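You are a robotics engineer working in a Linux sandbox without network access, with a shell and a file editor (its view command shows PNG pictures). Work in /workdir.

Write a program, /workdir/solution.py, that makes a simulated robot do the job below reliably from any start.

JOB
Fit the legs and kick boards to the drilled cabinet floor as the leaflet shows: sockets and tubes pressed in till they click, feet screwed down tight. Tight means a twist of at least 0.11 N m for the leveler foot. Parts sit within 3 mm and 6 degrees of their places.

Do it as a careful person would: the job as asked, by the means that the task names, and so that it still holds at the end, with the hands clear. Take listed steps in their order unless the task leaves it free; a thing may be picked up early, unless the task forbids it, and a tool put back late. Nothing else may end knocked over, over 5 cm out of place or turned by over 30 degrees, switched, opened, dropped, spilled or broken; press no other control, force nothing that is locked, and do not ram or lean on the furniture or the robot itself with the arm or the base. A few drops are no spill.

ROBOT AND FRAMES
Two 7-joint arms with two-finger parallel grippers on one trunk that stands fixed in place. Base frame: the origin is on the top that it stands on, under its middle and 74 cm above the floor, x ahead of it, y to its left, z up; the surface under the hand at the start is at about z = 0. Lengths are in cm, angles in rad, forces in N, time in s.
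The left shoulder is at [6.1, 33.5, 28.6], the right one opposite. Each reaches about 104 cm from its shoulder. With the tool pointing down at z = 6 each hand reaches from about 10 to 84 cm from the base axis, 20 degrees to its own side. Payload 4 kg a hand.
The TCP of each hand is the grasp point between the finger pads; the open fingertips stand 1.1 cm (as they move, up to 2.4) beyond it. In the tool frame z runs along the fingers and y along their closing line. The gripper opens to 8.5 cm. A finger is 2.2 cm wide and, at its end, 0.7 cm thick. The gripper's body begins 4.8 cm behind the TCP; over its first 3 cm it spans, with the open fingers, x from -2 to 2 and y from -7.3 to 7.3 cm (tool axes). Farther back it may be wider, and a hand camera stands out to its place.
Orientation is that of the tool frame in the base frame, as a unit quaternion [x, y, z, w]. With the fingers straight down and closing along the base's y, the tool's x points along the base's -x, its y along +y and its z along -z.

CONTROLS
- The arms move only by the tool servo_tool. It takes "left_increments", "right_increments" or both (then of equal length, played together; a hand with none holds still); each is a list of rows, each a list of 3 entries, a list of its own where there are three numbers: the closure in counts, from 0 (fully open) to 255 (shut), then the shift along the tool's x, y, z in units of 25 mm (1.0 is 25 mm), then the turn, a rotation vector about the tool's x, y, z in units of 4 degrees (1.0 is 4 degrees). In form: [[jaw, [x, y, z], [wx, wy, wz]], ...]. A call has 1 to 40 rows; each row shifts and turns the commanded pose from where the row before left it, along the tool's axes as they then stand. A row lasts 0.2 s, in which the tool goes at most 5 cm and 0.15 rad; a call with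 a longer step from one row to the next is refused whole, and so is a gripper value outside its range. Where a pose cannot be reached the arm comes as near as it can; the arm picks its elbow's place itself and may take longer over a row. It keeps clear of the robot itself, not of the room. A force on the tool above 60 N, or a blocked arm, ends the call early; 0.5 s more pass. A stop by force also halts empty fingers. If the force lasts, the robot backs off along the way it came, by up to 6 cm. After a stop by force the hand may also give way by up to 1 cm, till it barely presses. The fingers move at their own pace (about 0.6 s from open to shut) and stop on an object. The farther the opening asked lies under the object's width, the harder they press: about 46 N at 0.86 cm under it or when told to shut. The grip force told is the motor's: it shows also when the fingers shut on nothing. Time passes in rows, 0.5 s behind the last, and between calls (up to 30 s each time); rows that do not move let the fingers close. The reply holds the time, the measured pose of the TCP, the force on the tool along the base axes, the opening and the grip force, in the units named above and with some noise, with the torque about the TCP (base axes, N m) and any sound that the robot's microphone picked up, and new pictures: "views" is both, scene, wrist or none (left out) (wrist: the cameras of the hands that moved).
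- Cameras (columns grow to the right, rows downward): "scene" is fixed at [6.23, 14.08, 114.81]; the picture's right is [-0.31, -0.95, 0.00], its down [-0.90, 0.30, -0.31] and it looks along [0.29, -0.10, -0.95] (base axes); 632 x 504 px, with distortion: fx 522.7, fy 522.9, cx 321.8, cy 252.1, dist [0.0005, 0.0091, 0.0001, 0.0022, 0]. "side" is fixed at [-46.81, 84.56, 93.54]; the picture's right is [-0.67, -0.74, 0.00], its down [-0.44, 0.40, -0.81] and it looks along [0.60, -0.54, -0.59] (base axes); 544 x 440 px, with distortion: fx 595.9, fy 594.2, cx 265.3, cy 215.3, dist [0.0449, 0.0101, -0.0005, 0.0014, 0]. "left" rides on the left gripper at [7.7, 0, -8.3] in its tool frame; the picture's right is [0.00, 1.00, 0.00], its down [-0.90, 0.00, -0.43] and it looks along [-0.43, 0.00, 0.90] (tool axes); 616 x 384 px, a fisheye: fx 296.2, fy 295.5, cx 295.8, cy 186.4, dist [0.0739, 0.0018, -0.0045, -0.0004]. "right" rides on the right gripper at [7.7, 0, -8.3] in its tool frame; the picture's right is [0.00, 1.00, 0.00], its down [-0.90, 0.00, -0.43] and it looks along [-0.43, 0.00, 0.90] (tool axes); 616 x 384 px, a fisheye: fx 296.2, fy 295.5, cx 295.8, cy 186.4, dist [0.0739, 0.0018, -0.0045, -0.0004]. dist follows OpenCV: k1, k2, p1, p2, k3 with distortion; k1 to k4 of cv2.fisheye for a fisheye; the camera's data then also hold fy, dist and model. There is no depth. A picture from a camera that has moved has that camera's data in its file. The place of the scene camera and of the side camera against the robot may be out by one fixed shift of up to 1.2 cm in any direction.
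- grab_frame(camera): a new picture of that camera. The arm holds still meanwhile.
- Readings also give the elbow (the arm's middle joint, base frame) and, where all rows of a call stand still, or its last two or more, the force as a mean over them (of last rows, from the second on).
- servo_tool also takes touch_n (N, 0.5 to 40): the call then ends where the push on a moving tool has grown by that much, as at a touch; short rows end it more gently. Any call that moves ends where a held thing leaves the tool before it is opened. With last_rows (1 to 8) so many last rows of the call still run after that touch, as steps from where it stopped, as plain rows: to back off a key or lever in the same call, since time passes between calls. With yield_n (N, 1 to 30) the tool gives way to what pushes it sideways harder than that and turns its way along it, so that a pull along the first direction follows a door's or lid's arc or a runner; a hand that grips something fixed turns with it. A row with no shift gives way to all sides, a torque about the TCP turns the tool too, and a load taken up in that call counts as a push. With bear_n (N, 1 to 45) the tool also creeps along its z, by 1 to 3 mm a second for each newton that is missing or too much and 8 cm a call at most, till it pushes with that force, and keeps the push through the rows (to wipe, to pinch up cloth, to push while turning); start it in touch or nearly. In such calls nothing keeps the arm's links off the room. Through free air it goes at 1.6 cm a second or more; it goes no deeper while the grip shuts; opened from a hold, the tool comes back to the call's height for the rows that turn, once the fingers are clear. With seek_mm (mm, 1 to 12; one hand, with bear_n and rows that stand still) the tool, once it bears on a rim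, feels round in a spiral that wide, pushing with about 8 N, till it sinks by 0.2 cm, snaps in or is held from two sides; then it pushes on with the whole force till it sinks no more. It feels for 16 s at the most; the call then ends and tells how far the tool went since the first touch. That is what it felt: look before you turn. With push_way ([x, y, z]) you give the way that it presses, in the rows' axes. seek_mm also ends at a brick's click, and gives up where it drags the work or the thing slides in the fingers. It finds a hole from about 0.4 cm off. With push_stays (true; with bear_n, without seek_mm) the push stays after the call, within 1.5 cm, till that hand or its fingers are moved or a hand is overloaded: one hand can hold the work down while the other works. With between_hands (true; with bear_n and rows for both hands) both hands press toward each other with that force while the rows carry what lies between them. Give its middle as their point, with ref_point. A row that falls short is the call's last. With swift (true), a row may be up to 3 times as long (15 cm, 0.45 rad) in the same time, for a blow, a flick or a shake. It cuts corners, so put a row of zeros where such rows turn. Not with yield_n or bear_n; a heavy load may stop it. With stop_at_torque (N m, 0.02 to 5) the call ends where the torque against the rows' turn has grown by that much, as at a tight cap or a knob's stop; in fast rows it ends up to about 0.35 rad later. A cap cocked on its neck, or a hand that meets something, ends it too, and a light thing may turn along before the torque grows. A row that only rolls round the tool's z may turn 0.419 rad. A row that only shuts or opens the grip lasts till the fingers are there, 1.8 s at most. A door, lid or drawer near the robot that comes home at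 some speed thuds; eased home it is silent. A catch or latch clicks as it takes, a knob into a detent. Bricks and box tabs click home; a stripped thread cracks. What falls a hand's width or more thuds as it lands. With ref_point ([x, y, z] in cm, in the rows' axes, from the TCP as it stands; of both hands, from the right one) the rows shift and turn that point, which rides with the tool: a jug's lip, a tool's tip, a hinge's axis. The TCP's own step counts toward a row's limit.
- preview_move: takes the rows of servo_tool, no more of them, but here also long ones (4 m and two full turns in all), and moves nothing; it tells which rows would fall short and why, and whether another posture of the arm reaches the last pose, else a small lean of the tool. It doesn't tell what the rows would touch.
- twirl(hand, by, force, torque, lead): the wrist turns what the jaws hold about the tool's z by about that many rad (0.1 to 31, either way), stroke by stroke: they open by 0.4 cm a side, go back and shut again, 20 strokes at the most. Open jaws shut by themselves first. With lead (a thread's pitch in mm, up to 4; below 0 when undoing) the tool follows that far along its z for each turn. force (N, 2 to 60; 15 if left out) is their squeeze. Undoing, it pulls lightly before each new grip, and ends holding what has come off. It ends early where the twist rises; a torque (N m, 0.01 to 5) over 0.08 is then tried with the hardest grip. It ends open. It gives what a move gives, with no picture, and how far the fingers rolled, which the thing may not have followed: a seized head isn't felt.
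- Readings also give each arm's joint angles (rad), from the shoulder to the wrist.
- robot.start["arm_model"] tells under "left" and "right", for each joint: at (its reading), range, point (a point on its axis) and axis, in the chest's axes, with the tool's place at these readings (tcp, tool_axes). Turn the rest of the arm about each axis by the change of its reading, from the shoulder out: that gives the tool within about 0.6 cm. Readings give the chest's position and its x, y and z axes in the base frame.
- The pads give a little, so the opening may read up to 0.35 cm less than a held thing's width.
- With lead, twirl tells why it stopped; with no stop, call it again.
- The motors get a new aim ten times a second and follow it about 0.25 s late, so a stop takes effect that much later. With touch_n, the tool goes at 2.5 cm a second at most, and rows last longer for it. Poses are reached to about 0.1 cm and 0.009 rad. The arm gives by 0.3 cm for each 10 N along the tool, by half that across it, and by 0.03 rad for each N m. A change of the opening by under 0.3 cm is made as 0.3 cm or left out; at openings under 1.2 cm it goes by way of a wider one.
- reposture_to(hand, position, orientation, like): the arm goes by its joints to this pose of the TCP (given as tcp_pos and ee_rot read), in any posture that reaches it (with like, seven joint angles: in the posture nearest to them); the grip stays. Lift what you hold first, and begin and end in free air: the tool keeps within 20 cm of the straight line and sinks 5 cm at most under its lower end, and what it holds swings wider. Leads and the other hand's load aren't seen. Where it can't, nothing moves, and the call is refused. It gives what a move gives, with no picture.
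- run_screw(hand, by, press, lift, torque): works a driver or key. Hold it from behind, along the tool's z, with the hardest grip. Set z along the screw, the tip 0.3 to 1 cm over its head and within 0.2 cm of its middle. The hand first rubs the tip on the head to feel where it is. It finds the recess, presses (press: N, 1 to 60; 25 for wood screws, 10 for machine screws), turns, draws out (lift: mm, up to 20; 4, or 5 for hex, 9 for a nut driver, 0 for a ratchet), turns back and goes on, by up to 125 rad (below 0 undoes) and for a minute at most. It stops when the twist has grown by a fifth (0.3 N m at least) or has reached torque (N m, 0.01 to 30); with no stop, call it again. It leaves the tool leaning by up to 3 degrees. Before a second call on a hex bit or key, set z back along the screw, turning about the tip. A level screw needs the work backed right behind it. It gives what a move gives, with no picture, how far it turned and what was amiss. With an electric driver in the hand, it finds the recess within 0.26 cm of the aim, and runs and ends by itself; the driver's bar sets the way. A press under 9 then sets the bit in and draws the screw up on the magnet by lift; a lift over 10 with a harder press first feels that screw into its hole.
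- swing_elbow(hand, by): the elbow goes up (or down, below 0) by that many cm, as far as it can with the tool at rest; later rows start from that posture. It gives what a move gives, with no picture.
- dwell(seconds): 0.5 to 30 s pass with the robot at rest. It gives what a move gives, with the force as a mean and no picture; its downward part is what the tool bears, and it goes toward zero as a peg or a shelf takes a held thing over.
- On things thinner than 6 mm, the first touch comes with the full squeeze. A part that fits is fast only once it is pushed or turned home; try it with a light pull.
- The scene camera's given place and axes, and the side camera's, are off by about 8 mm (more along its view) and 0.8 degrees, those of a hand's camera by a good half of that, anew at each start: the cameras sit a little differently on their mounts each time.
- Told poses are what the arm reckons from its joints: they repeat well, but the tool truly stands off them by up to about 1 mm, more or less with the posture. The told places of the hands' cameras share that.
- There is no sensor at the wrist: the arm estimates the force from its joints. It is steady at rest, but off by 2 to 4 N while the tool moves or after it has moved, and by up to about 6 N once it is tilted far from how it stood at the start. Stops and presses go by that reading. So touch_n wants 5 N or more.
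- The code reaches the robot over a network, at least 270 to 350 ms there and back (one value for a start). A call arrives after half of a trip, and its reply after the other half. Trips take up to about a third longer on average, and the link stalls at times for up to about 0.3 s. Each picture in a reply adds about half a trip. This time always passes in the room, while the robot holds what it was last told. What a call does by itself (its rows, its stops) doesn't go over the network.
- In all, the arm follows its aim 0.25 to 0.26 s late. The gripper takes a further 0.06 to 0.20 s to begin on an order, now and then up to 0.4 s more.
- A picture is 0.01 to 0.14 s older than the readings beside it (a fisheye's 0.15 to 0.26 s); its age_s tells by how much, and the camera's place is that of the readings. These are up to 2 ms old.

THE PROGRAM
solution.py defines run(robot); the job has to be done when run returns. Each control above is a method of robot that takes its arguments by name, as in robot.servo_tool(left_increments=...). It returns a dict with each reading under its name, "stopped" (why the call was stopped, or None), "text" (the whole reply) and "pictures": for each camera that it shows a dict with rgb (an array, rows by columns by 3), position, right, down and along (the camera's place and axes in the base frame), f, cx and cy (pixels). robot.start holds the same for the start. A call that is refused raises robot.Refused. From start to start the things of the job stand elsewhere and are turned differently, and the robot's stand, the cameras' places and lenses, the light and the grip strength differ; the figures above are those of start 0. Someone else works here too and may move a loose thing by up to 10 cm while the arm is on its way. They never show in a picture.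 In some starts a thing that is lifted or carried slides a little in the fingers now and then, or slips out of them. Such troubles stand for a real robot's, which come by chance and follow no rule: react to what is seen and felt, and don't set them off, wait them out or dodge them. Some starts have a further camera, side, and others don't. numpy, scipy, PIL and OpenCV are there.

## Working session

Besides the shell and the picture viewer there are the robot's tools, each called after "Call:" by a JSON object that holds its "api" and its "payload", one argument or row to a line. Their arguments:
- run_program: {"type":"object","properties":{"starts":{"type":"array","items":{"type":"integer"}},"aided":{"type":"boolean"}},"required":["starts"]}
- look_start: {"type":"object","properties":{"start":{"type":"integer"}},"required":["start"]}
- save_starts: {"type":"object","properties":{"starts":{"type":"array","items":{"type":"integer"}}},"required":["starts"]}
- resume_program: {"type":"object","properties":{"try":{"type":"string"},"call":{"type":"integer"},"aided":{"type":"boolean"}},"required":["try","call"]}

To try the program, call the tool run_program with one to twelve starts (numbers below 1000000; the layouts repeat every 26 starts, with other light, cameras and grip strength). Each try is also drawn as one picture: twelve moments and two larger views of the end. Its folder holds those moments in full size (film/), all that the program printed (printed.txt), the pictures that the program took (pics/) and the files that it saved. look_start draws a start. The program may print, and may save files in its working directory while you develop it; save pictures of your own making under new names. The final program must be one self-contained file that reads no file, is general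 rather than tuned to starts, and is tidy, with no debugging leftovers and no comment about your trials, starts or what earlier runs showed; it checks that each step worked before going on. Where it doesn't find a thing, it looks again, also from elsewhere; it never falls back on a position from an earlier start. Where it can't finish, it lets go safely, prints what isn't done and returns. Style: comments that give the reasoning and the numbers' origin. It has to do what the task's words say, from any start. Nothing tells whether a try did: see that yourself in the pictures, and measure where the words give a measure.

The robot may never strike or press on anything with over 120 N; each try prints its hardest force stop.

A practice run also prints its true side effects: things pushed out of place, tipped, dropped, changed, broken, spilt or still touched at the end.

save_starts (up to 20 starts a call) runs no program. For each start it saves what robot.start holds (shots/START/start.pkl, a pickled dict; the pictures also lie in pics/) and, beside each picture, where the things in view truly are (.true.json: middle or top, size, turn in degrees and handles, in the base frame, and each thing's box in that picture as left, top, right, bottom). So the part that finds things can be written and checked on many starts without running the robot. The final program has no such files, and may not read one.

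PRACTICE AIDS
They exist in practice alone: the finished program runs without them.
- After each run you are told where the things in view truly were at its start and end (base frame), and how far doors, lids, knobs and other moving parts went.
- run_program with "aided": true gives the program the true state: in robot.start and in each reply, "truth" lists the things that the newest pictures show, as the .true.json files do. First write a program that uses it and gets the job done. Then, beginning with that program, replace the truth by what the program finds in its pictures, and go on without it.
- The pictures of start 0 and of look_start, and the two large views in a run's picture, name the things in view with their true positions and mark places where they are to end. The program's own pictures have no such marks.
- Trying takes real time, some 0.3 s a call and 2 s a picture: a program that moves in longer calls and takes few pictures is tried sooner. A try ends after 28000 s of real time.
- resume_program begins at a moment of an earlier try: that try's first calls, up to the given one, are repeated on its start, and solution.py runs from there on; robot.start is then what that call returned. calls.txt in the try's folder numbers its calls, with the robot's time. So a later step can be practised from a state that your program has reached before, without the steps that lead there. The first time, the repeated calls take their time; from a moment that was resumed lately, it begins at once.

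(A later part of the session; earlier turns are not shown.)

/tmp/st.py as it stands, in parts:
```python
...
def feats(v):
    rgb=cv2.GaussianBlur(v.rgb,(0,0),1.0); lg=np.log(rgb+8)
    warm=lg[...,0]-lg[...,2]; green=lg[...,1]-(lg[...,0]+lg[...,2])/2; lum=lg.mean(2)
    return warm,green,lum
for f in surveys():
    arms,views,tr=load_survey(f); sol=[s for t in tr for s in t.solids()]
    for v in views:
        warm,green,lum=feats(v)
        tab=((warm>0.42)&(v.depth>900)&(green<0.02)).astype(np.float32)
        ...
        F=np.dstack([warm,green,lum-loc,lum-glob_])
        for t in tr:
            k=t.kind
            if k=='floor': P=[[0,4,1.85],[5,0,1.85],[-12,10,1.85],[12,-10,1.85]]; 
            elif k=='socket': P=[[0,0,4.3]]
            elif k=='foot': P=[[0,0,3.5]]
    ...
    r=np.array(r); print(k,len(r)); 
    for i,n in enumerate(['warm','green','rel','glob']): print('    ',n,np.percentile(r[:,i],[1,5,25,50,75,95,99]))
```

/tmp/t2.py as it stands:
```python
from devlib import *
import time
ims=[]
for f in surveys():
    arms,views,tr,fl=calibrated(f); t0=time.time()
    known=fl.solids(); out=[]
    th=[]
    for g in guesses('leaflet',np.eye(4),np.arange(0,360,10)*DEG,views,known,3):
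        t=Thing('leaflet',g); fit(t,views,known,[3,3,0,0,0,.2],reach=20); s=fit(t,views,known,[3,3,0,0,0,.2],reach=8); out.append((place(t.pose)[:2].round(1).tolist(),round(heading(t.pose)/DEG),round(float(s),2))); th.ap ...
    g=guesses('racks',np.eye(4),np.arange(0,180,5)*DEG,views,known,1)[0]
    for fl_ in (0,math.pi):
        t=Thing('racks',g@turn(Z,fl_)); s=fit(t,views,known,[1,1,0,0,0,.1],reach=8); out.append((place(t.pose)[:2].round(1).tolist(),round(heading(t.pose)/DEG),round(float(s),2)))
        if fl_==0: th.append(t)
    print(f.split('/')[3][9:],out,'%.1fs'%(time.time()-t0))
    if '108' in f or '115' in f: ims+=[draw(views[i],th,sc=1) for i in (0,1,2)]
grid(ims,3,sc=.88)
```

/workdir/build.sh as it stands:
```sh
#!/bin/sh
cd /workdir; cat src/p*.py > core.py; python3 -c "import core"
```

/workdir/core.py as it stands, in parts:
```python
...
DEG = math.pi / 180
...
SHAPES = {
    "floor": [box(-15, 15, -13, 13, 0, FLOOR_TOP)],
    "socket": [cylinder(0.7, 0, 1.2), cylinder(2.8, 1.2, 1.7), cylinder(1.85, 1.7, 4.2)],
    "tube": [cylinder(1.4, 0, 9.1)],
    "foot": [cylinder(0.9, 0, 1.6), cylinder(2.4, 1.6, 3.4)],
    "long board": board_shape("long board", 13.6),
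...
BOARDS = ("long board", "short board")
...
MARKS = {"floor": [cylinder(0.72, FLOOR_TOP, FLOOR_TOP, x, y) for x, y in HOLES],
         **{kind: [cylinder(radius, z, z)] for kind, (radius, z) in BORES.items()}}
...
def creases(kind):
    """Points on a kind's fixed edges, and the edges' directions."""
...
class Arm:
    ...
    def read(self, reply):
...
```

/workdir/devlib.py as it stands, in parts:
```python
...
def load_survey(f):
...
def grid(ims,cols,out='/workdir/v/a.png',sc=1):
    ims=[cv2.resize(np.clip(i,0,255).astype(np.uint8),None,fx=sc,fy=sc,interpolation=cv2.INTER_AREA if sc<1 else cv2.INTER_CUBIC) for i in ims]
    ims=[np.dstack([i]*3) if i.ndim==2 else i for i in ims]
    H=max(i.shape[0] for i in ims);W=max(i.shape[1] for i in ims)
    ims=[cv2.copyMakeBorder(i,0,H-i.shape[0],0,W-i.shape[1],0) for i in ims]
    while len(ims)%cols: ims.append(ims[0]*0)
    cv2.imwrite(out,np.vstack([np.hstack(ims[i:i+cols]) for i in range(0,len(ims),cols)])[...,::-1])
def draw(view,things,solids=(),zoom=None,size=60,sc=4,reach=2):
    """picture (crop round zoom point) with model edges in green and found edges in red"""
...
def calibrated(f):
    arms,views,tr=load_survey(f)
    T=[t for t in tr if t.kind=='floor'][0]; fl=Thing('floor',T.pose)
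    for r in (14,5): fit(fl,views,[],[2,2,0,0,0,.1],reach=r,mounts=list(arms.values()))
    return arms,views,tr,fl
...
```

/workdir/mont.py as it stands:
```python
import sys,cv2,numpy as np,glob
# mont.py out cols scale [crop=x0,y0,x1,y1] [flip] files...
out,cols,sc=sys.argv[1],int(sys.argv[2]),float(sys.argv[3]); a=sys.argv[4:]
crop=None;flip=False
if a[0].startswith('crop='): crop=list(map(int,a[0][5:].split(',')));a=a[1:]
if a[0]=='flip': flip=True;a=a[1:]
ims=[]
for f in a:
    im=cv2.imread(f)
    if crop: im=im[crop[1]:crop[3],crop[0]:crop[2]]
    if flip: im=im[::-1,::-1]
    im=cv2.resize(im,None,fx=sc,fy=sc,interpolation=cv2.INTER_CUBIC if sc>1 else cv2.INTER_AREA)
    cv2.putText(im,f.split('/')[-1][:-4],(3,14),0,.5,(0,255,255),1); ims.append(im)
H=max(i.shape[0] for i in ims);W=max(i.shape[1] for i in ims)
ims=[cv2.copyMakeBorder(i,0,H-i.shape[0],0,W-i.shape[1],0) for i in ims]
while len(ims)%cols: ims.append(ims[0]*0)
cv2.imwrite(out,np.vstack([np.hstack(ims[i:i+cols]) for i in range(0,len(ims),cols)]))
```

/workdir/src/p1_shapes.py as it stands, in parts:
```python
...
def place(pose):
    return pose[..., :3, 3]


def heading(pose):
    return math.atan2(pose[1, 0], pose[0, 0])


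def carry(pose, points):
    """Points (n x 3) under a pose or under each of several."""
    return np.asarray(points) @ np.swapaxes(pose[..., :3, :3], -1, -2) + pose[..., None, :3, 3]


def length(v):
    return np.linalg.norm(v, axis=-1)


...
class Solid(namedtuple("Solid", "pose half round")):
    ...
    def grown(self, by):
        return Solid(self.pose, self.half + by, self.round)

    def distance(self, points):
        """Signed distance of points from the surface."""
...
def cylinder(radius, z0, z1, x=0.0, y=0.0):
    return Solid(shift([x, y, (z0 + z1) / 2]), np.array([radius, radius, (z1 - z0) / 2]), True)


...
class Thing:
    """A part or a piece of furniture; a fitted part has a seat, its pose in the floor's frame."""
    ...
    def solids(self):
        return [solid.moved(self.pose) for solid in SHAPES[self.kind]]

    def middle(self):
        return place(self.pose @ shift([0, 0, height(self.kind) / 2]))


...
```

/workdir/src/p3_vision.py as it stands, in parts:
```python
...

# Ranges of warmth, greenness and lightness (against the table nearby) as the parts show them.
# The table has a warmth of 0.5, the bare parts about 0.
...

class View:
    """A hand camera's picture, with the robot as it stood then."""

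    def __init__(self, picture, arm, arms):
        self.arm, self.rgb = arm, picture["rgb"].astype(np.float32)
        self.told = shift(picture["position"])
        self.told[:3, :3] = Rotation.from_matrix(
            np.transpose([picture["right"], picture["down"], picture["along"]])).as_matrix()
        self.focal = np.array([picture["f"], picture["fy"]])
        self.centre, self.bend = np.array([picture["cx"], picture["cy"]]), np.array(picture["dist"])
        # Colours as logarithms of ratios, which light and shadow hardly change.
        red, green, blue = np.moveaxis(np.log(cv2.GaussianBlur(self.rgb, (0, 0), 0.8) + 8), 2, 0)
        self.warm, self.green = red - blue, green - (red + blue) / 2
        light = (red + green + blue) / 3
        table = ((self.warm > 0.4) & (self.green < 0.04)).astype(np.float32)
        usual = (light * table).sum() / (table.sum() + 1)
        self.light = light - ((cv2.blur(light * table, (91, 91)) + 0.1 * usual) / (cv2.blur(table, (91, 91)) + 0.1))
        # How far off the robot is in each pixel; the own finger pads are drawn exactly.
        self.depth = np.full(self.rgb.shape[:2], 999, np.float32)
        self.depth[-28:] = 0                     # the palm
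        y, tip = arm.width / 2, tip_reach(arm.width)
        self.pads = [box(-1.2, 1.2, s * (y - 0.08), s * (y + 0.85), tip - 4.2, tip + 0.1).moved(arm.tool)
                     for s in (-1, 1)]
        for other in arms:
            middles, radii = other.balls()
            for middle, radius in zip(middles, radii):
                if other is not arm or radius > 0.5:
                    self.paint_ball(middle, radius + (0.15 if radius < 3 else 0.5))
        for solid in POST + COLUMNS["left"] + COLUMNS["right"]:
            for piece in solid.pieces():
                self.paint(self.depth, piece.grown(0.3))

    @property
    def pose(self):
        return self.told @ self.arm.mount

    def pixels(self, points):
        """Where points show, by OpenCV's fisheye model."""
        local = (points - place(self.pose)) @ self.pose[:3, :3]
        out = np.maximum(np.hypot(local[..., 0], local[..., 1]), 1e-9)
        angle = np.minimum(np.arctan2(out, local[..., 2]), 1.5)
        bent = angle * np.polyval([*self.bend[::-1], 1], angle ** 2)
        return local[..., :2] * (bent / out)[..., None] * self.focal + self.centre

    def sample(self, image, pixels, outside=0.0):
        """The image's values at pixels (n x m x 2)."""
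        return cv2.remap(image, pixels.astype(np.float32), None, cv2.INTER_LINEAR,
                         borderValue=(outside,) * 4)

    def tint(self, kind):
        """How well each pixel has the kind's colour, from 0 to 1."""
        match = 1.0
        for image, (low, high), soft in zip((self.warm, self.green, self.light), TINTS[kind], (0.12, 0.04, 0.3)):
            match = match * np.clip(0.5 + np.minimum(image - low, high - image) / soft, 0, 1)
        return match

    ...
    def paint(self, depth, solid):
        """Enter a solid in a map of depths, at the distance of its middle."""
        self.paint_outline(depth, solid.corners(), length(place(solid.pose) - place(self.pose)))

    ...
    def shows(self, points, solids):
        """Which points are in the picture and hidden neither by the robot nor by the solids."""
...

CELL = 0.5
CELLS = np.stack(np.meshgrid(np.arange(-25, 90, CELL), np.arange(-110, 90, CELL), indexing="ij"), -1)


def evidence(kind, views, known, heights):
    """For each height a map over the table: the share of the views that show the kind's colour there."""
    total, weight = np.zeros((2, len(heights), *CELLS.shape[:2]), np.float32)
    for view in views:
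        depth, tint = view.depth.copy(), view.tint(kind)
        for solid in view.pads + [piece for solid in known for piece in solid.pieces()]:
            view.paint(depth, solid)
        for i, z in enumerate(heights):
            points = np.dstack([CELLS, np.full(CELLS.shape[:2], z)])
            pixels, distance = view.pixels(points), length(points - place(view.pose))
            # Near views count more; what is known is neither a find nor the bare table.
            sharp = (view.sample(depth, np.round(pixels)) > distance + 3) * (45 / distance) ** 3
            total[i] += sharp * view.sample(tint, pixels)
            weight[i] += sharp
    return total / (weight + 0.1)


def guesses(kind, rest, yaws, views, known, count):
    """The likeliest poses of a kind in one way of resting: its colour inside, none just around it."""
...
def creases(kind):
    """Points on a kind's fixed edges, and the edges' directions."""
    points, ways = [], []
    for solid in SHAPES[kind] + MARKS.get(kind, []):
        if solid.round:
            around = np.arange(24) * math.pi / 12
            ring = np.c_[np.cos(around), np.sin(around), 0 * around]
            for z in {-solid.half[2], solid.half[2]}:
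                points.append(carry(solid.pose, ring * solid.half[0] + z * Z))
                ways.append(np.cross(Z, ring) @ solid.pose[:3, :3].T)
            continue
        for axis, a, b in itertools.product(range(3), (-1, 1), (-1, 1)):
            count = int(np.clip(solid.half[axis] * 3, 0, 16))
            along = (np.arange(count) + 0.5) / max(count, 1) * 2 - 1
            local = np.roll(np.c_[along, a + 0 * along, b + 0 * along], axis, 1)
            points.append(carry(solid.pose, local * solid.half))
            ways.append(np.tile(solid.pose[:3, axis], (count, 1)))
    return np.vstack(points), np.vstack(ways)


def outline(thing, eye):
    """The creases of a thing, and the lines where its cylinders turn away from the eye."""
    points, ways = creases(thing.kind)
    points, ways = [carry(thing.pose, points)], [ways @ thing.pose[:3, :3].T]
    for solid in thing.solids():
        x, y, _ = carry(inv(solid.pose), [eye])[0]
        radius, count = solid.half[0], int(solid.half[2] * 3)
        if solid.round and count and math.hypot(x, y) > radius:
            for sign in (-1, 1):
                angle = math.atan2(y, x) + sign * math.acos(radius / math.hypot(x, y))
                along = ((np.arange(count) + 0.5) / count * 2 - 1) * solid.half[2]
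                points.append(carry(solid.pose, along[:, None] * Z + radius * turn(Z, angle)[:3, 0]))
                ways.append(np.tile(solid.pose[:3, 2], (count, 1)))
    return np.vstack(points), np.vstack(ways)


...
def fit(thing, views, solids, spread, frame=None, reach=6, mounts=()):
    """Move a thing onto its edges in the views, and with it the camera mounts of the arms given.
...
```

View /workdir/v/a.png

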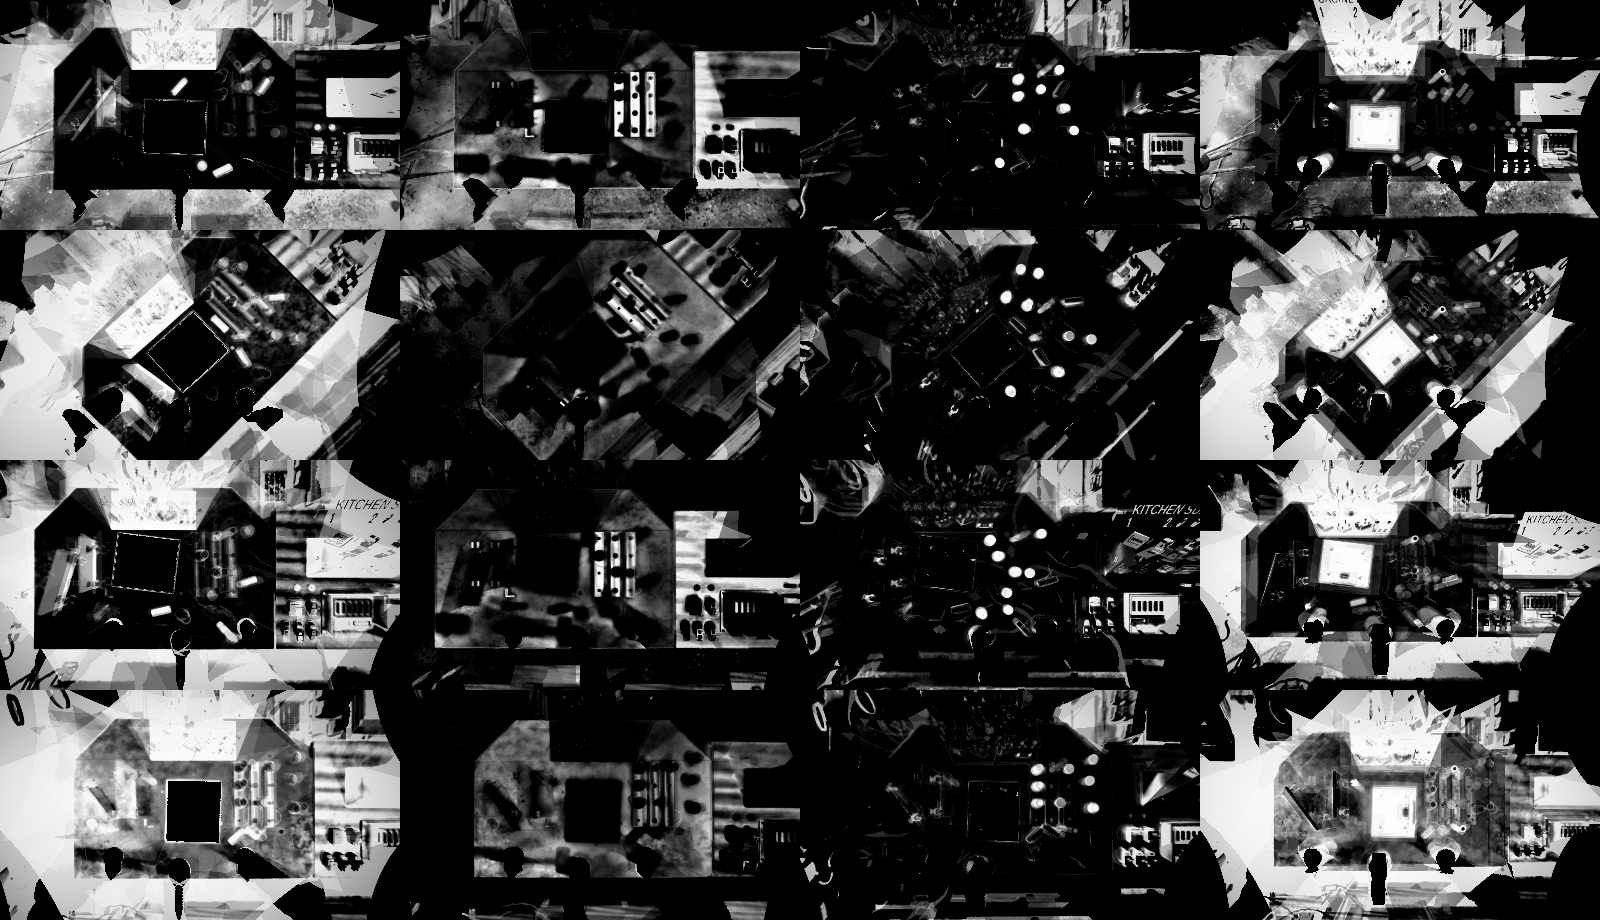

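```bash
cd /workdir && python3 - <<'E'
s=open('src/p3_vision.py').read()
a=s.index("        # Colours as logarithms"); b=s.index("        # How far off the robot")
s=s[:a]+s[b:]
s=s.replace('''                self.paint(self.depth, piece.grown(0.3))
''','''                self.paint(self.depth, piece.grown(0.3))
        # Colours are logarithms of ratios, which shadows hardly change, and are taken against the
        # table's: that is the commonest warm colour in the middle of the bench.
        red, green, blue = np.moveaxis(np.log(cv2.GaussianBlur(self.rgb, (0, 0), 0.8) + 8), 2, 0)
        colours = np.dstack([red - blue, green - (red + blue) / 2, (red + green + blue) / 3])
        pixels = self.pixels(np.dstack([CELLS, 0 * CELLS[..., 0]])[length(CELLS - [30, 0]) < 45])[None, ::3]
        bench = self.sample(colours, pixels)[0][self.sample(self.depth, pixels)[0] == 999]
        bench = bench[bench[:, 0] > 0.2]
        colours -= np.median(bench, 0) if len(bench) > 20 else (0.5, 0, 4.5)
        self.warm, self.green, light = np.moveaxis(colours, 2, 0)
        bare = (self.warm > -0.15).astype(np.float32)
        self.light = light - cv2.blur(light * bare, (91, 91)) / (cv2.blur(bare, (91, 91)) + 0.1)
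''')
a=s.index("CELL = 0.5"); b=s.index("def evidence")
cells=s[a:b]; s=s[:a]+s[b:]
s=s.replace("class View:",cells+"class View:")
open('src/p3_vision.py','w').write(s)
s=open('/tmp/st.py').read()
a=s.index("        warm,green,lum=feats(v)"); b=s.index("        for t in tr:")
s=s[:a]+"        F=np.dstack([v.warm,v.green,v.light])\n"+s[b:]
s=s.replace("['warm','green','rel','glob']","['warm','green','rel']").replace("arms,views,tr=load_survey(f);","arms,views,tr,fl=calibrated(f);")
s=s.replace("if k=='floor': P=[[0,4","if k=='floor': P=[[0,4")
s=s.replace("elif k=='socket': P=[[0,0,4.3]]","elif k=='socket': P=[[2.3,0,1.75],[-2.3,0,1.75]]")
open('/tmp/st.py','w').write(s)
E
./build.sh; python3 /tmp/st.py
```

```text
tube 450
     warm [-0.55 -0.54 -0.52 -0.51 -0.49 -0.45 -0.34]
     green [-0.03 -0.03 -0.03 -0.02 -0.02 -0.02 -0.01]
     rel [-0.1   0.06  0.26  0.37  0.45  0.55  0.63]
tube up 123
     warm [-0.54 -0.49 -0.44 -0.41 -0.38 -0.29 -0.2 ]
     green [-0.03 -0.03 -0.03 -0.02 -0.02 -0.01 -0.  ]
     rel [-1.   -0.48 -0.18 -0.12 -0.    0.22  0.27]
foot 477
     warm [-0.54 -0.52 -0.5  -0.49 -0.48 -0.45 -0.34]
     green [-0.05 -0.04 -0.03 -0.03 -0.02 -0.02 -0.01]
     rel [-0.82 -0.59 -0.41 -0.27 -0.15  0.02  0.12]
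socket 1186
     warm [-0.53 -0.51 -0.49 -0.47 -0.44 -0.33 -0.25]
     green [-0.06 -0.04 -0.03 -0.03 -0.02 -0.01 -0.  ]
     rel [-0.99 -0.84 -0.6  -0.45 -0.31 -0.12 -0.02]
floor 1036
     warm [-0.55 -0.51 -0.48 -0.46 -0.45 -0.41 -0.3 ]
     green [-0.03 -0.03 -0.02 -0.02 -0.02 -0.    0.02]
     rel [0.43 0.55 0.7  0.79 0.85 0.96 1.04]
label 511
     warm [-1.37 -1.36 -1.29 -1.15 -1.06 -0.92 -0.82]
     green [-0.09 -0.08 -0.07 -0.06 -0.04 -0.03 -0.02]
     rel [-0.34 -0.18  0.04  0.14  0.23  0.4   0.63]
table 1026
     warm [-0.18 -0.07 -0.02  0.02  0.05  0.1   0.18]
     green [-0.03 -0.02 -0.01 -0.    0.    0.03  0.04]
     rel [-0.59 -0.25 -0.08 -0.01  0.04  0.16  0.26]
short board 391
     warm [-0.57 -0.56 -0.53 -0.51 -0.49 -0.43 -0.33]
     green [0.04 0.06 0.1  0.16 0.18 0.18 0.19]
     rel [-0.    0.14  0.28  0.43  0.67  0.93  1.04]
connector 169
     warm [-0.58 -0.54 -0.5  -0.49 -0.47 -0.38 -0.33]
     green [-0.03 -0.03 -0.02 -0.02 -0.01  0.01  0.03]
     rel [0.04 0.2  0.52 0.66 0.85 1.19 1.28]
long board 262
     warm [-0.59 -0.57 -0.54 -0.5  -0.46 -0.33 -0.22]
     green [0.04 0.05 0.08 0.14 0.18 0.2  0.23]
     rel [-0.98 -0.3   0.03  0.28  0.49  0.64  0.8 ]
```

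```bash
cd /workdir && python3 - <<'E'
s=open('src/p3_vision.py').read()
a=s.index("# Ranges of warmth"); b=s.index("CELL = 0.5")
s=s[:a]+'''# Ranges of warmth, greenness and lightness against the table's, as measured on the things: all that is
# grey, black or white lies 0.5 below the table in warmth, the blue label 1.1.
GREY = ((-0.75, -0.27), (-1, 0.03))
TINTS = {"socket": (*GREY, (-9, 0.0)), "foot": (*GREY, (-1.3, 0.15)), "tube": (*GREY, (-0.5, 0.8)),
         "connector": (*GREY, (-0.1, 9)), "floor": ((-9, -0.27), (-1, 0.03), (0.1, 9)),
         "label": ((-9, -0.75), (-1, 1), (-0.8, 9)), "leaflet": ((-9, -0.22), (-1, 1), (-0.5, 9)),
         "racks": ((-0.25, 9), (0.025, 1), (0.05, 9)),
         **{board: ((-9, -0.25), (0.05, 1), (-9, 9)) for board in BOARDS}}

'''+s[b:]
s=s.replace("(0.12, 0.04, 0.3)","(0.15, 0.04, 0.3)")
open('src/p3_vision.py','w').write(s)
s=open('/tmp/t2.py').read()
s=s.replace("g=guesses('racks',np.eye(4),np.arange(0,180,5)*DEG,views,known,1)[0]\n    for fl_ in (0,math.pi):","for g in guesses('racks',np.eye(4),np.arange(0,180,5)*DEG,views,known,1):\n      for fl_ in (0,math.pi):")
s=s.replace("[3,3,0,0,0,.2],reach=20)","[3,3,0,0,0,.2],reach=16)").replace("views,known,3)","views,known,4)")
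s=s.replace("(place(t.pose)[:2].round(1).tolist(),round(heading(t.pose)/DEG),round(float(s),2))","'(%.0f %.0f %.0f %.2f)'%(*place(t.pose)[:2],heading(t.pose)/DEG,s)").replace("[9:],out,","[9:],*out,")
open('/tmp/t2.py','w').write(s)
E
./build.sh; python3 /tmp/t2.py
```

```text
0 (55 3 -0 0.70) (72 3 -180 0.49) (36 63 90 0.57) (31 -95 -0 0.59) (37 -28 -0 0.72) (37 -28 180 0.47) 1.8s
8 (39 9 42 0.63) (52 20 -138 0.42) (45 28 -138 0.30) (32 17 42 0.39) (53 -28 45 0.70) (53 -28 -135 0.46) 2.0s
105 (55 3 0 0.63) (32 -95 1 0.56) (72 3 -180 0.46) (29 63 90 0.59) (37 -27 0 0.66) (37 -27 -180 0.47) 1.7s
106 (55 3 -1 0.68) (31 -95 0 0.67) (72 2 179 0.47) (48 -95 -180 0.46) (38 -28 -0 0.68) (38 -27 -180 0.42) 1.7s
107 (55 4 -1 0.69) (31 -95 0 0.65) (72 3 179 0.50) (27 63 90 0.53) (37 -28 -0 0.76) (37 -28 -180 0.46) 1.7s
108 (55 24 0 0.72) (31 -85 0 0.64) (72 24 -180 0.49) (49 -85 -179 0.34) (37 -17 -0 0.71) (37 -17 -180 0.46) 1.7s
109 (53 17 3 0.75) (31 -85 -0 0.56) (70 17 -178 0.52) (48 -85 -180 0.39) (37 -18 0 0.69) (37 -18 -180 0.46) 1.7s
110 (55 13 -0 0.69) (31 -85 0 0.58) (72 13 180 0.51) (48 -85 -180 0.44) (37 -18 -0 0.71) (37 -18 -180 0.48) 1.8s
111 (55 -7 -0 0.74) (72 -7 180 0.51) (31 -104 -0 0.63) (-5 22 180 0.49) (37 -37 -0 0.62) (37 -37 180 0.44) 1.8s
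112 (39 9 42 0.62) (52 20 -138 0.43) (-11 36 135 0.49) (-22 47 -47 0.24) (53 -28 45 0.64) (53 -28 -135 0.43) 1.8s
113 (50 18 -0 0.67) (26 -80 -0 0.62) (67 18 180 0.47) (43 -80 -180 0.46) (33 -13 -0 0.70) (33 -13 180 0.49) 1.8s
114 (55 6 -0 0.69) (31 -95 0 0.67) (72 6 180 0.52) (33 63 90 0.65) (38 -27 -0 0.71) (38 -27 180 0.46) 1.7s
115 (45 -7 -0 0.63) (62 -7 -180 0.39) (26 53 90 0.40) (12 53 90 0.27) (28 -38 -0 0.67) (28 -38 -180 0.48) 1.9s
116 (48 4 0 0.68) (65 4 -180 0.44) (26 -95 0 0.63) (27 63 90 0.54) (32 -27 -0 0.71) (33 -27 -180 0.45) 2.1s
117 (55 -7 -0 0.70) (72 -7 -180 0.47) (31 -105 0 0.63) (33 53 90 0.51) (37 -37 0 0.67) (37 -37 -180 0.43) 2.1s
118 (55 -17 -0 0.70) (-26 2 90 0.33) (72 -17 180 0.55) (-5 22 -180 0.44) (37 -48 -0 0.69) (37 -47 -180 0.49) 1.9s
119 (55 -7 0 0.73) (72 -7 -180 0.54) (31 -105 0 0.68) (49 -105 176 0.42) (38 -37 0 0.64) (38 -37 -180 0.40) 1.9s
120 (55 13 0 0.65) (31 -85 0 0.60) (72 13 -180 0.49) (48 -85 -180 0.40) (38 -18 -0 0.67) (38 -18 180 0.47) 2.0s
121 (55 11 0 0.68) (31 -85 0 0.63) (72 11 -180 0.51) (48 -85 -180 0.42) (37 -17 -0 0.72) (37 -17 -180 0.47) 1.9s
122 (50 18 -0 0.70) (26 -80 -0 0.65) (67 18 180 0.50) (43 -80 180 0.47) (32 -13 -0 0.70) (32 -12 180 0.48) 1.9s
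123 (50 3 -0 0.67) (67 3 180 0.44) (16 63 90 0.46) (28 63 90 0.61) (32 -27 0 0.70) (32 -27 180 0.47) 1.9s
124 (55 -9 0 0.71) (30 -104 -0 0.63) (72 -9 -180 0.53) (48 -104 179 0.51) (37 -37 -0 0.59) (37 -37 -180 0.46) 1.9s
125 (55 -7 -0 0.73) (31 -105 -0 0.61) (72 -7 180 0.48) (49 -105 177 0.32) (37 -38 -0 0.66) (37 -37 180 0.45) 1.9s
126 (54 22 -1 0.71) (31 -85 0 0.63) (71 22 179 0.48) (49 -84 -177 0.30) (38 -18 -0 0.74) (38 -17 180 0.47) 1.9s
127 (51 17 -1 0.69) (31 -85 0 0.64) (68 17 179 0.48) (48 -85 -180 0.39) (37 -17 -0 0.69) (37 -17 179 0.47) 1.9s
128 (50 7 -0 0.65) (67 7 180 0.47) (26 -89 0 0.63) (45 -89 -179 0.37) (32 -22 -0 0.69) (33 -22 -180 0.48) 1.8s
```

View /workdir/v/a.png

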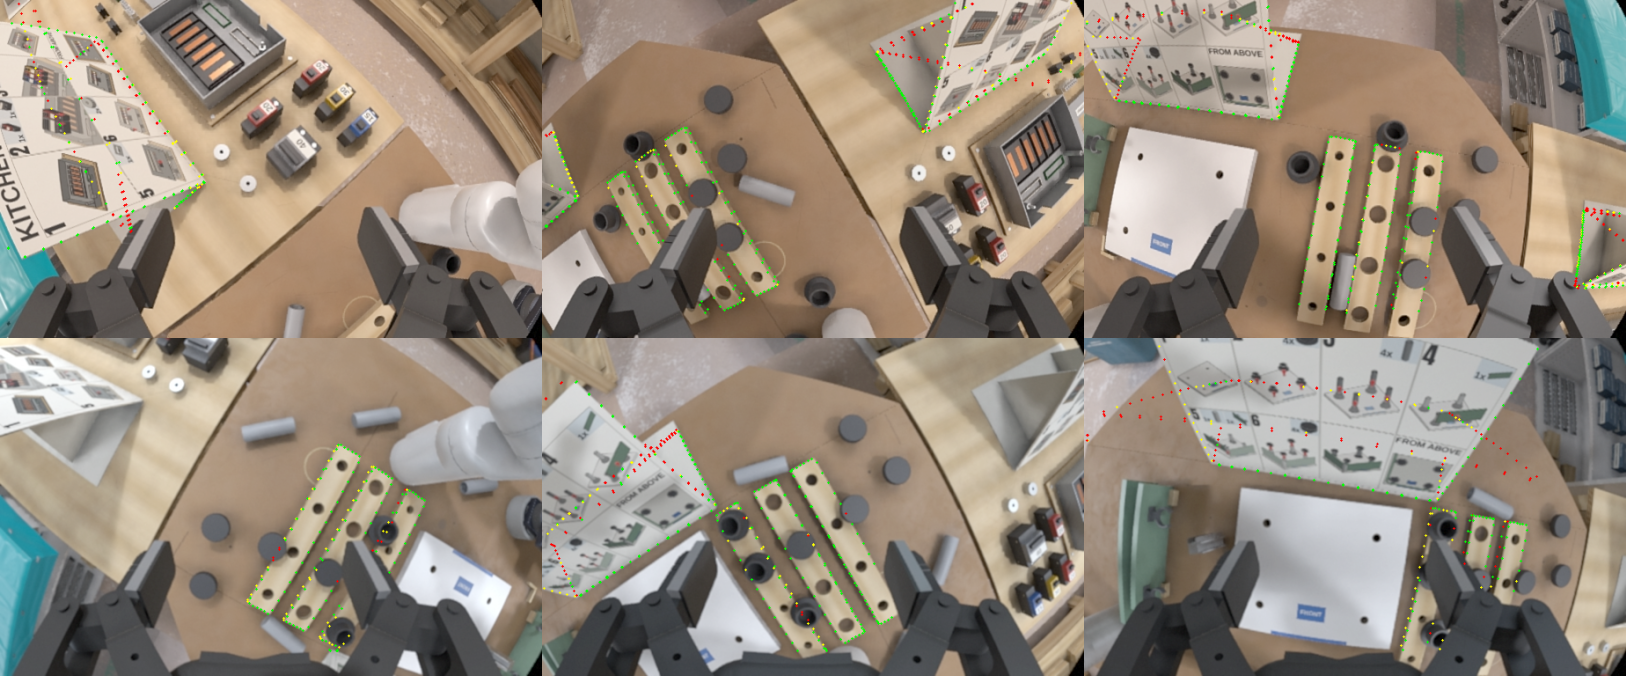

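```bash
cd /workdir && sed -i 's/np.arange(-110, 90, CELL)/np.arange(-130, 90, CELL)/' src/p3_vision.py && ./build.sh && cat > /tmp/t4.py <<'E'
from devlib import *
import sys
kind=sys.argv[1]; size=int(sys.argv[2]); sc=int(sys.argv[3])
ims=[]
for f in map(int,sys.argv[4:]):
    arms,views,tr,fl=calibrated(f)
    t=[t for t in tr if t.kind==kind][0]; sol=[s for u in tr if u is not t for s in u.solids()]
    vs=[v for v in views if v.shows(t.middle()[None]+[0,0,3],sol)[0]]
    vs.sort(key=lambda v:length(place(v.pose)-t.middle()))
    for v in vs[:3]: ims+=[draw(v,[],sol,t.middle(),size,sc),draw(v,[t],sol,t.middle(),size,sc)]
grid(ims,6)
E
python3 /tmp/t4.py connector 33 4 0 105 110 116
```

```text
(no output)
```

View /workdir/v/a.png

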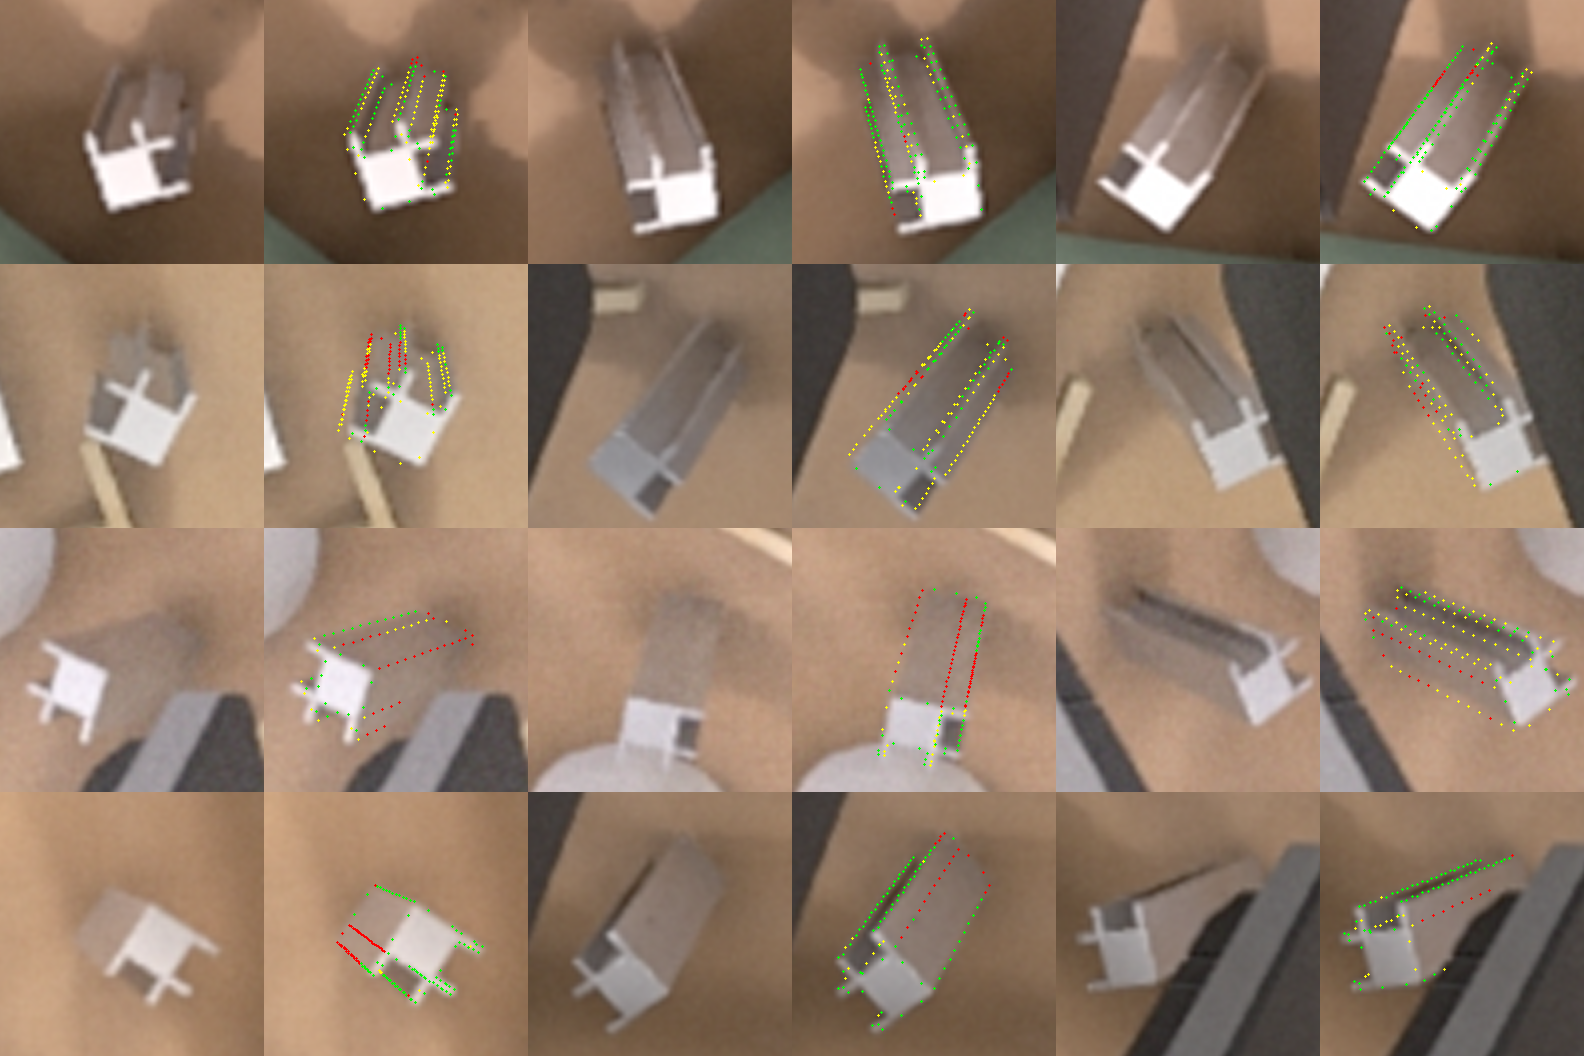

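```bash
cd /workdir && python3 - <<'E'
s=open('src/p3_vision.py').read()
old=s[s.index("        for axis, a, b in itertools.product(range(3)"):s.index("def outline")]
new='''        for axis, a, b in itertools.product(range(3), (-1, 1), (-1, 1)):
            # The connector's long sides mirror the table and are faint; its ends tell more.
            count = min(round(4 * math.sqrt(solid.half[axis])), 3 if kind == "connector" else 99)
            along = (np.arange(count) + 0.5) / count * 2 - 1
            local = np.roll(np.c_[along, a + 0 * along, b + 0 * along], axis, 1)
            points.append(carry(solid.pose, local * solid.half))
            ways.append(np.tile(solid.pose[:3, axis], (count, 1)))
    points, ways = np.vstack(points), np.vstack(ways)
    if kind == "connector":         # where two of its solids join flush there is no edge
        first = np.roll(ways, 1, 1)
        filled = sum(np.min([solid.distance(points + 0.03 * (a * first + b * np.cross(ways, first)))
                             for solid in SHAPES[kind]], 0) < 0 for a in (-1, 1) for b in (-1, 1))
        return points[filled % 2 == 1], ways[filled % 2 == 1]
    return points, ways


'''
s=s.replace(old,new)
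open('src/p3_vision.py','w').write(s)
E
./build.sh; cat > /tmp/t4.py <<'E'
from devlib import *
import sys
ims=[]
for kind,f,i,size,sc in [('socket',0,1,33,4),('socket',107,0,33,4),('foot',0,2,33,4),('tube',105,0,44,3),('short board',114,0,132,1)]:
    arms,views,tr,fl=calibrated(f)
    t=[t for t in tr if t.kind==kind][i]; sol=[s for u in tr if u is not t for s in u.solids()]
    vs=[v for v in views if v.shows(t.middle()[None]+[0,0,3],sol)[0]]
    vs.sort(key=lambda v:length(place(v.pose)-t.middle()))
    for r in (8,4): s=fit(t,vs,sol,[1,1,.5,.3,.3,.1],reach=r)
    print(kind,s,t.middle(),t.true['centre'],t.true['tilt'],t.pose[:3,2])
    for v in (vs*3)[:3]: ims+=[draw(v,[],sol,t.middle(),size,sc),draw(v,[t],sol,t.middle(),size,sc)]
grid(ims,6)
E
python3 /tmp/t4.py
```

```text
socket 0.8058700963858118 [ 35.66 -42.63   2.03] [35.7, -42.6, 2.1] 0 [ 0.01 -0.01  1.  ]
socket 0.7621636444880912 [ 43.25 -22.62   2.3 ] [43.3, -22.6, 2.3] 0 [-0.01  0.02  1.  ]
foot 0.7727088929351664 [  8.14 -10.17   1.55] [8.2, -10.1, 1.7] 0 [-0.02 -0.04  1.  ]
tube 0.6709239909648798 [11.82  3.58  1.24] [12.0, 3.6, 1.4] 90 [ 0.92  0.4  -0.01]
short board 0.6310020982022215 [40.74 27.7   4.47] [40.1, 29.9, 4.5] 0 [ 0. -0.  1.]
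```

View /workdir/v/a.png

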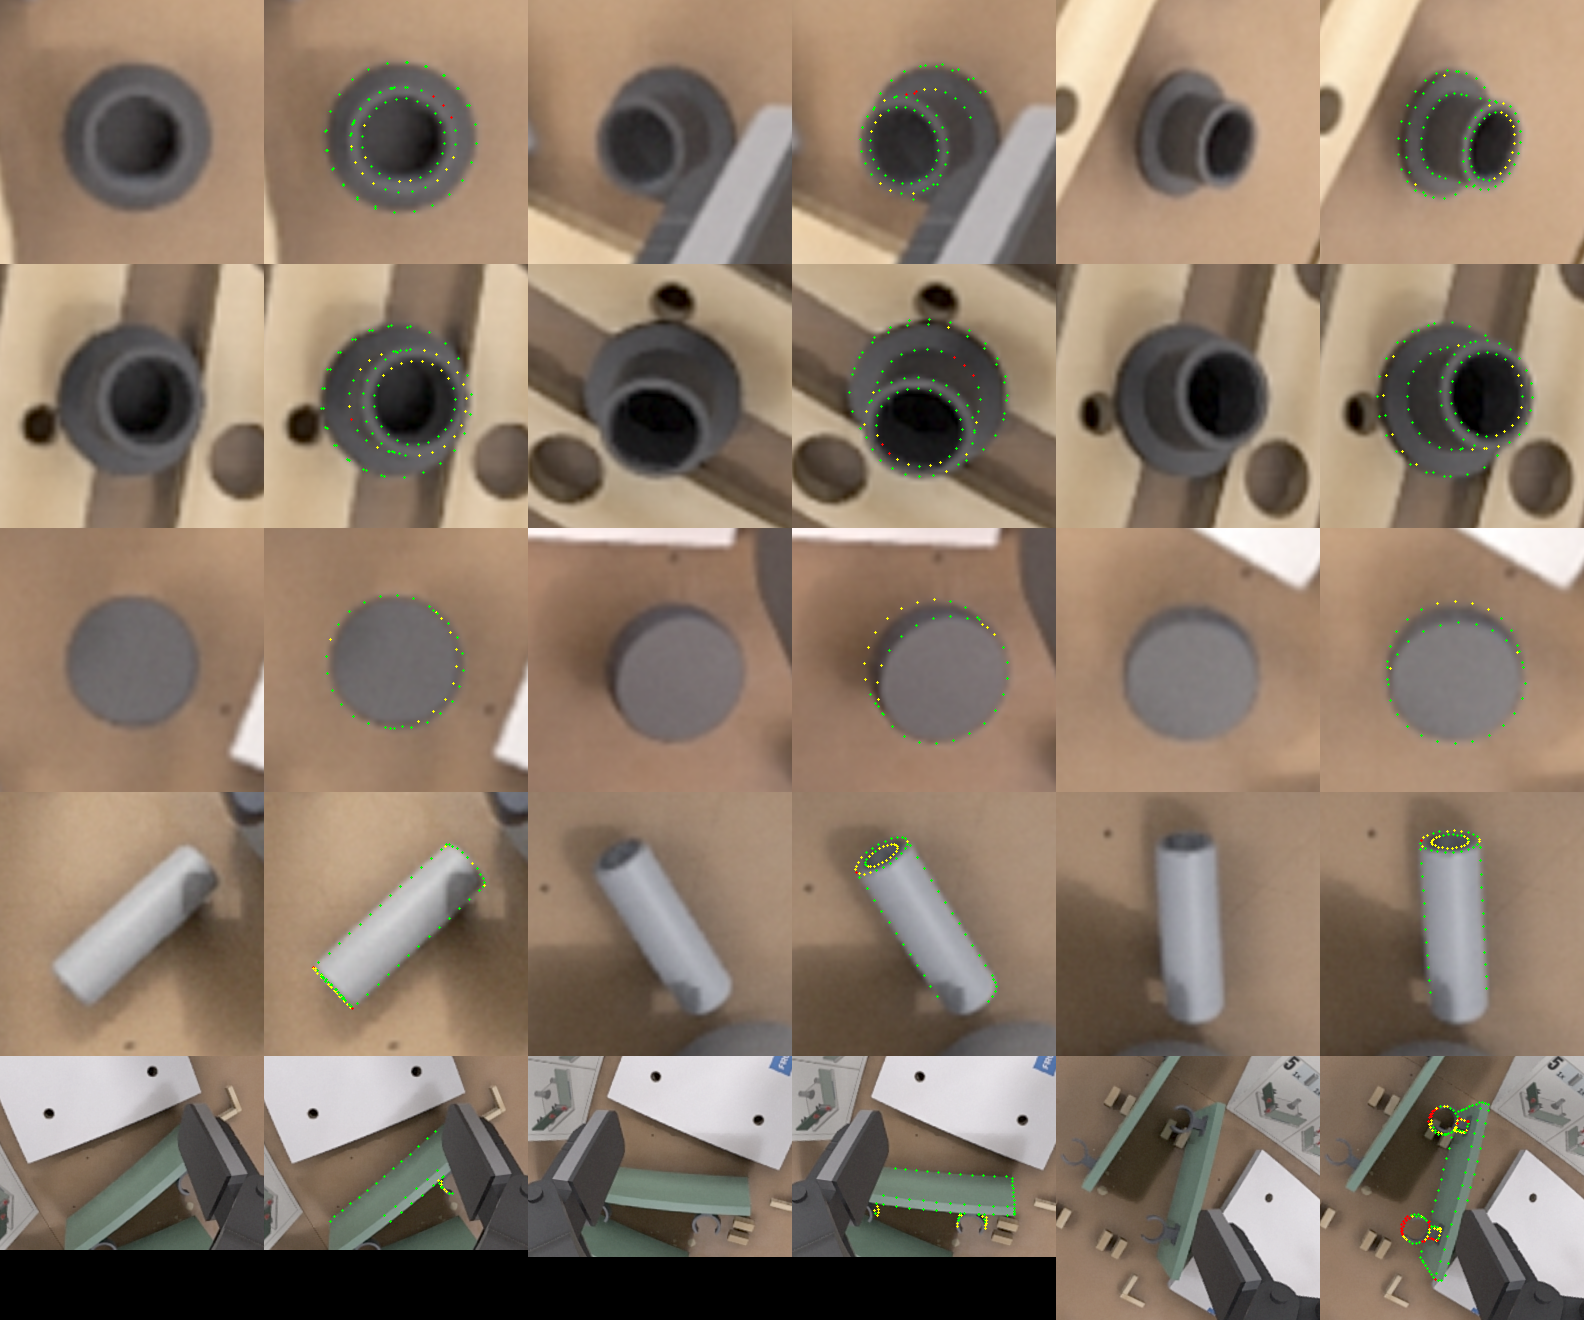

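```bash
cd /workdir && cat > /tmp/t5.py <<'E'
from devlib import *
sets=[calibrated(f) for f in (0,105,106,107,109,113,114,119,122)]
def score(kind,free=[.5,.5,.3,.1,.1,.02]):
    creases.cache_clear(); S=[];dz=[]
    for arms,views,tr,fl in sets:
        for t in tr:
            if t.kind!=kind or t.true['tilt'] not in (0,90): continue
            if kind=='tube' and t.true['tilt']!=0: continue
            sol=[s for u in tr if u is not t for s in u.solids()]
            vs=[v for v in views if length(place(v.pose)-t.middle())<52]
            u=Thing(kind,t.pose); S.append(fit(u,vs,sol,free,reach=3)); dz.append(u.pose[2,3]-t.pose[2,3])
    return '%.3f dz %.2f'%(np.mean(S),np.median(dz))
for th in (1.0,1.2,1.4,1.6):
    SHAPES['foot']=[cylinder(.9,0,3.4-th),cylinder(2.4,3.4-th,3.4)]; print('foot th',th,score('foot'))
for r in (2.3,2.35,2.45):
    SHAPES['foot']=[cylinder(.9,0,2.2),cylinder(r,2.2,3.4)]; print('foot r',r,score('foot'))
for b in (1.45,1.5,1.55,1.6):
    MARKS['socket']=[cylinder(b,4.2,4.2)]; print('socket bore',b,score('socket'))
MARKS['socket']=[cylinder(1.5,4.2,4.2)]
for r,z,rf in ((1.85,1.6,2.8),(1.85,1.8,2.8),(1.9,1.7,2.8),(1.8,1.7,2.8),(1.85,1.7,2.75)):
    SHAPES['socket']=[cylinder(.7,0,1.2),cylinder(rf,1.2,z),cylinder(r,z,4.2)]; print('socket',r,z,rf,score('socket'))
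for b in (.87,1.0,1.1,1.2):
    MARKS['tube']=[cylinder(b,9.1,9.1)]; print('tube bore',b,score('tube'))
E
python3 /tmp/t5.py; python3 mont.py v/a.png 4 0.66 $(ls runs/003_start0/pics/*_left.png | grep -v 000_)
```

```text
foot th 1.0 0.746 dz -0.19
foot th 1.2 0.783 dz -0.18
foot th 1.4 0.805 dz -0.14
foot th 1.6 0.792 dz -0.09
foot r 2.3 0.676 dz -0.06
foot r 2.35 0.748 dz -0.08
foot r 2.45 0.770 dz -0.21
socket bore 1.45 0.729 dz -0.06
socket bore 1.5 0.741 dz -0.03
socket bore 1.55 0.732 dz -0.04
socket bore 1.6 0.703 dz -0.06
socket 1.85 1.6 2.8 0.747 dz -0.00
socket 1.85 1.8 2.8 0.733 dz -0.06
socket 1.9 1.7 2.8 0.752 dz -0.02
socket 1.8 1.7 2.8 0.712 dz -0.05
socket 1.85 1.7 2.75 0.735 dz -0.03
tube bore 0.87 0.625 dz -0.03
tube bore 1.0 0.744 dz -0.08
tube bore 1.1 0.719 dz -0.11
tube bore 1.2 0.631 dz 0.05
```

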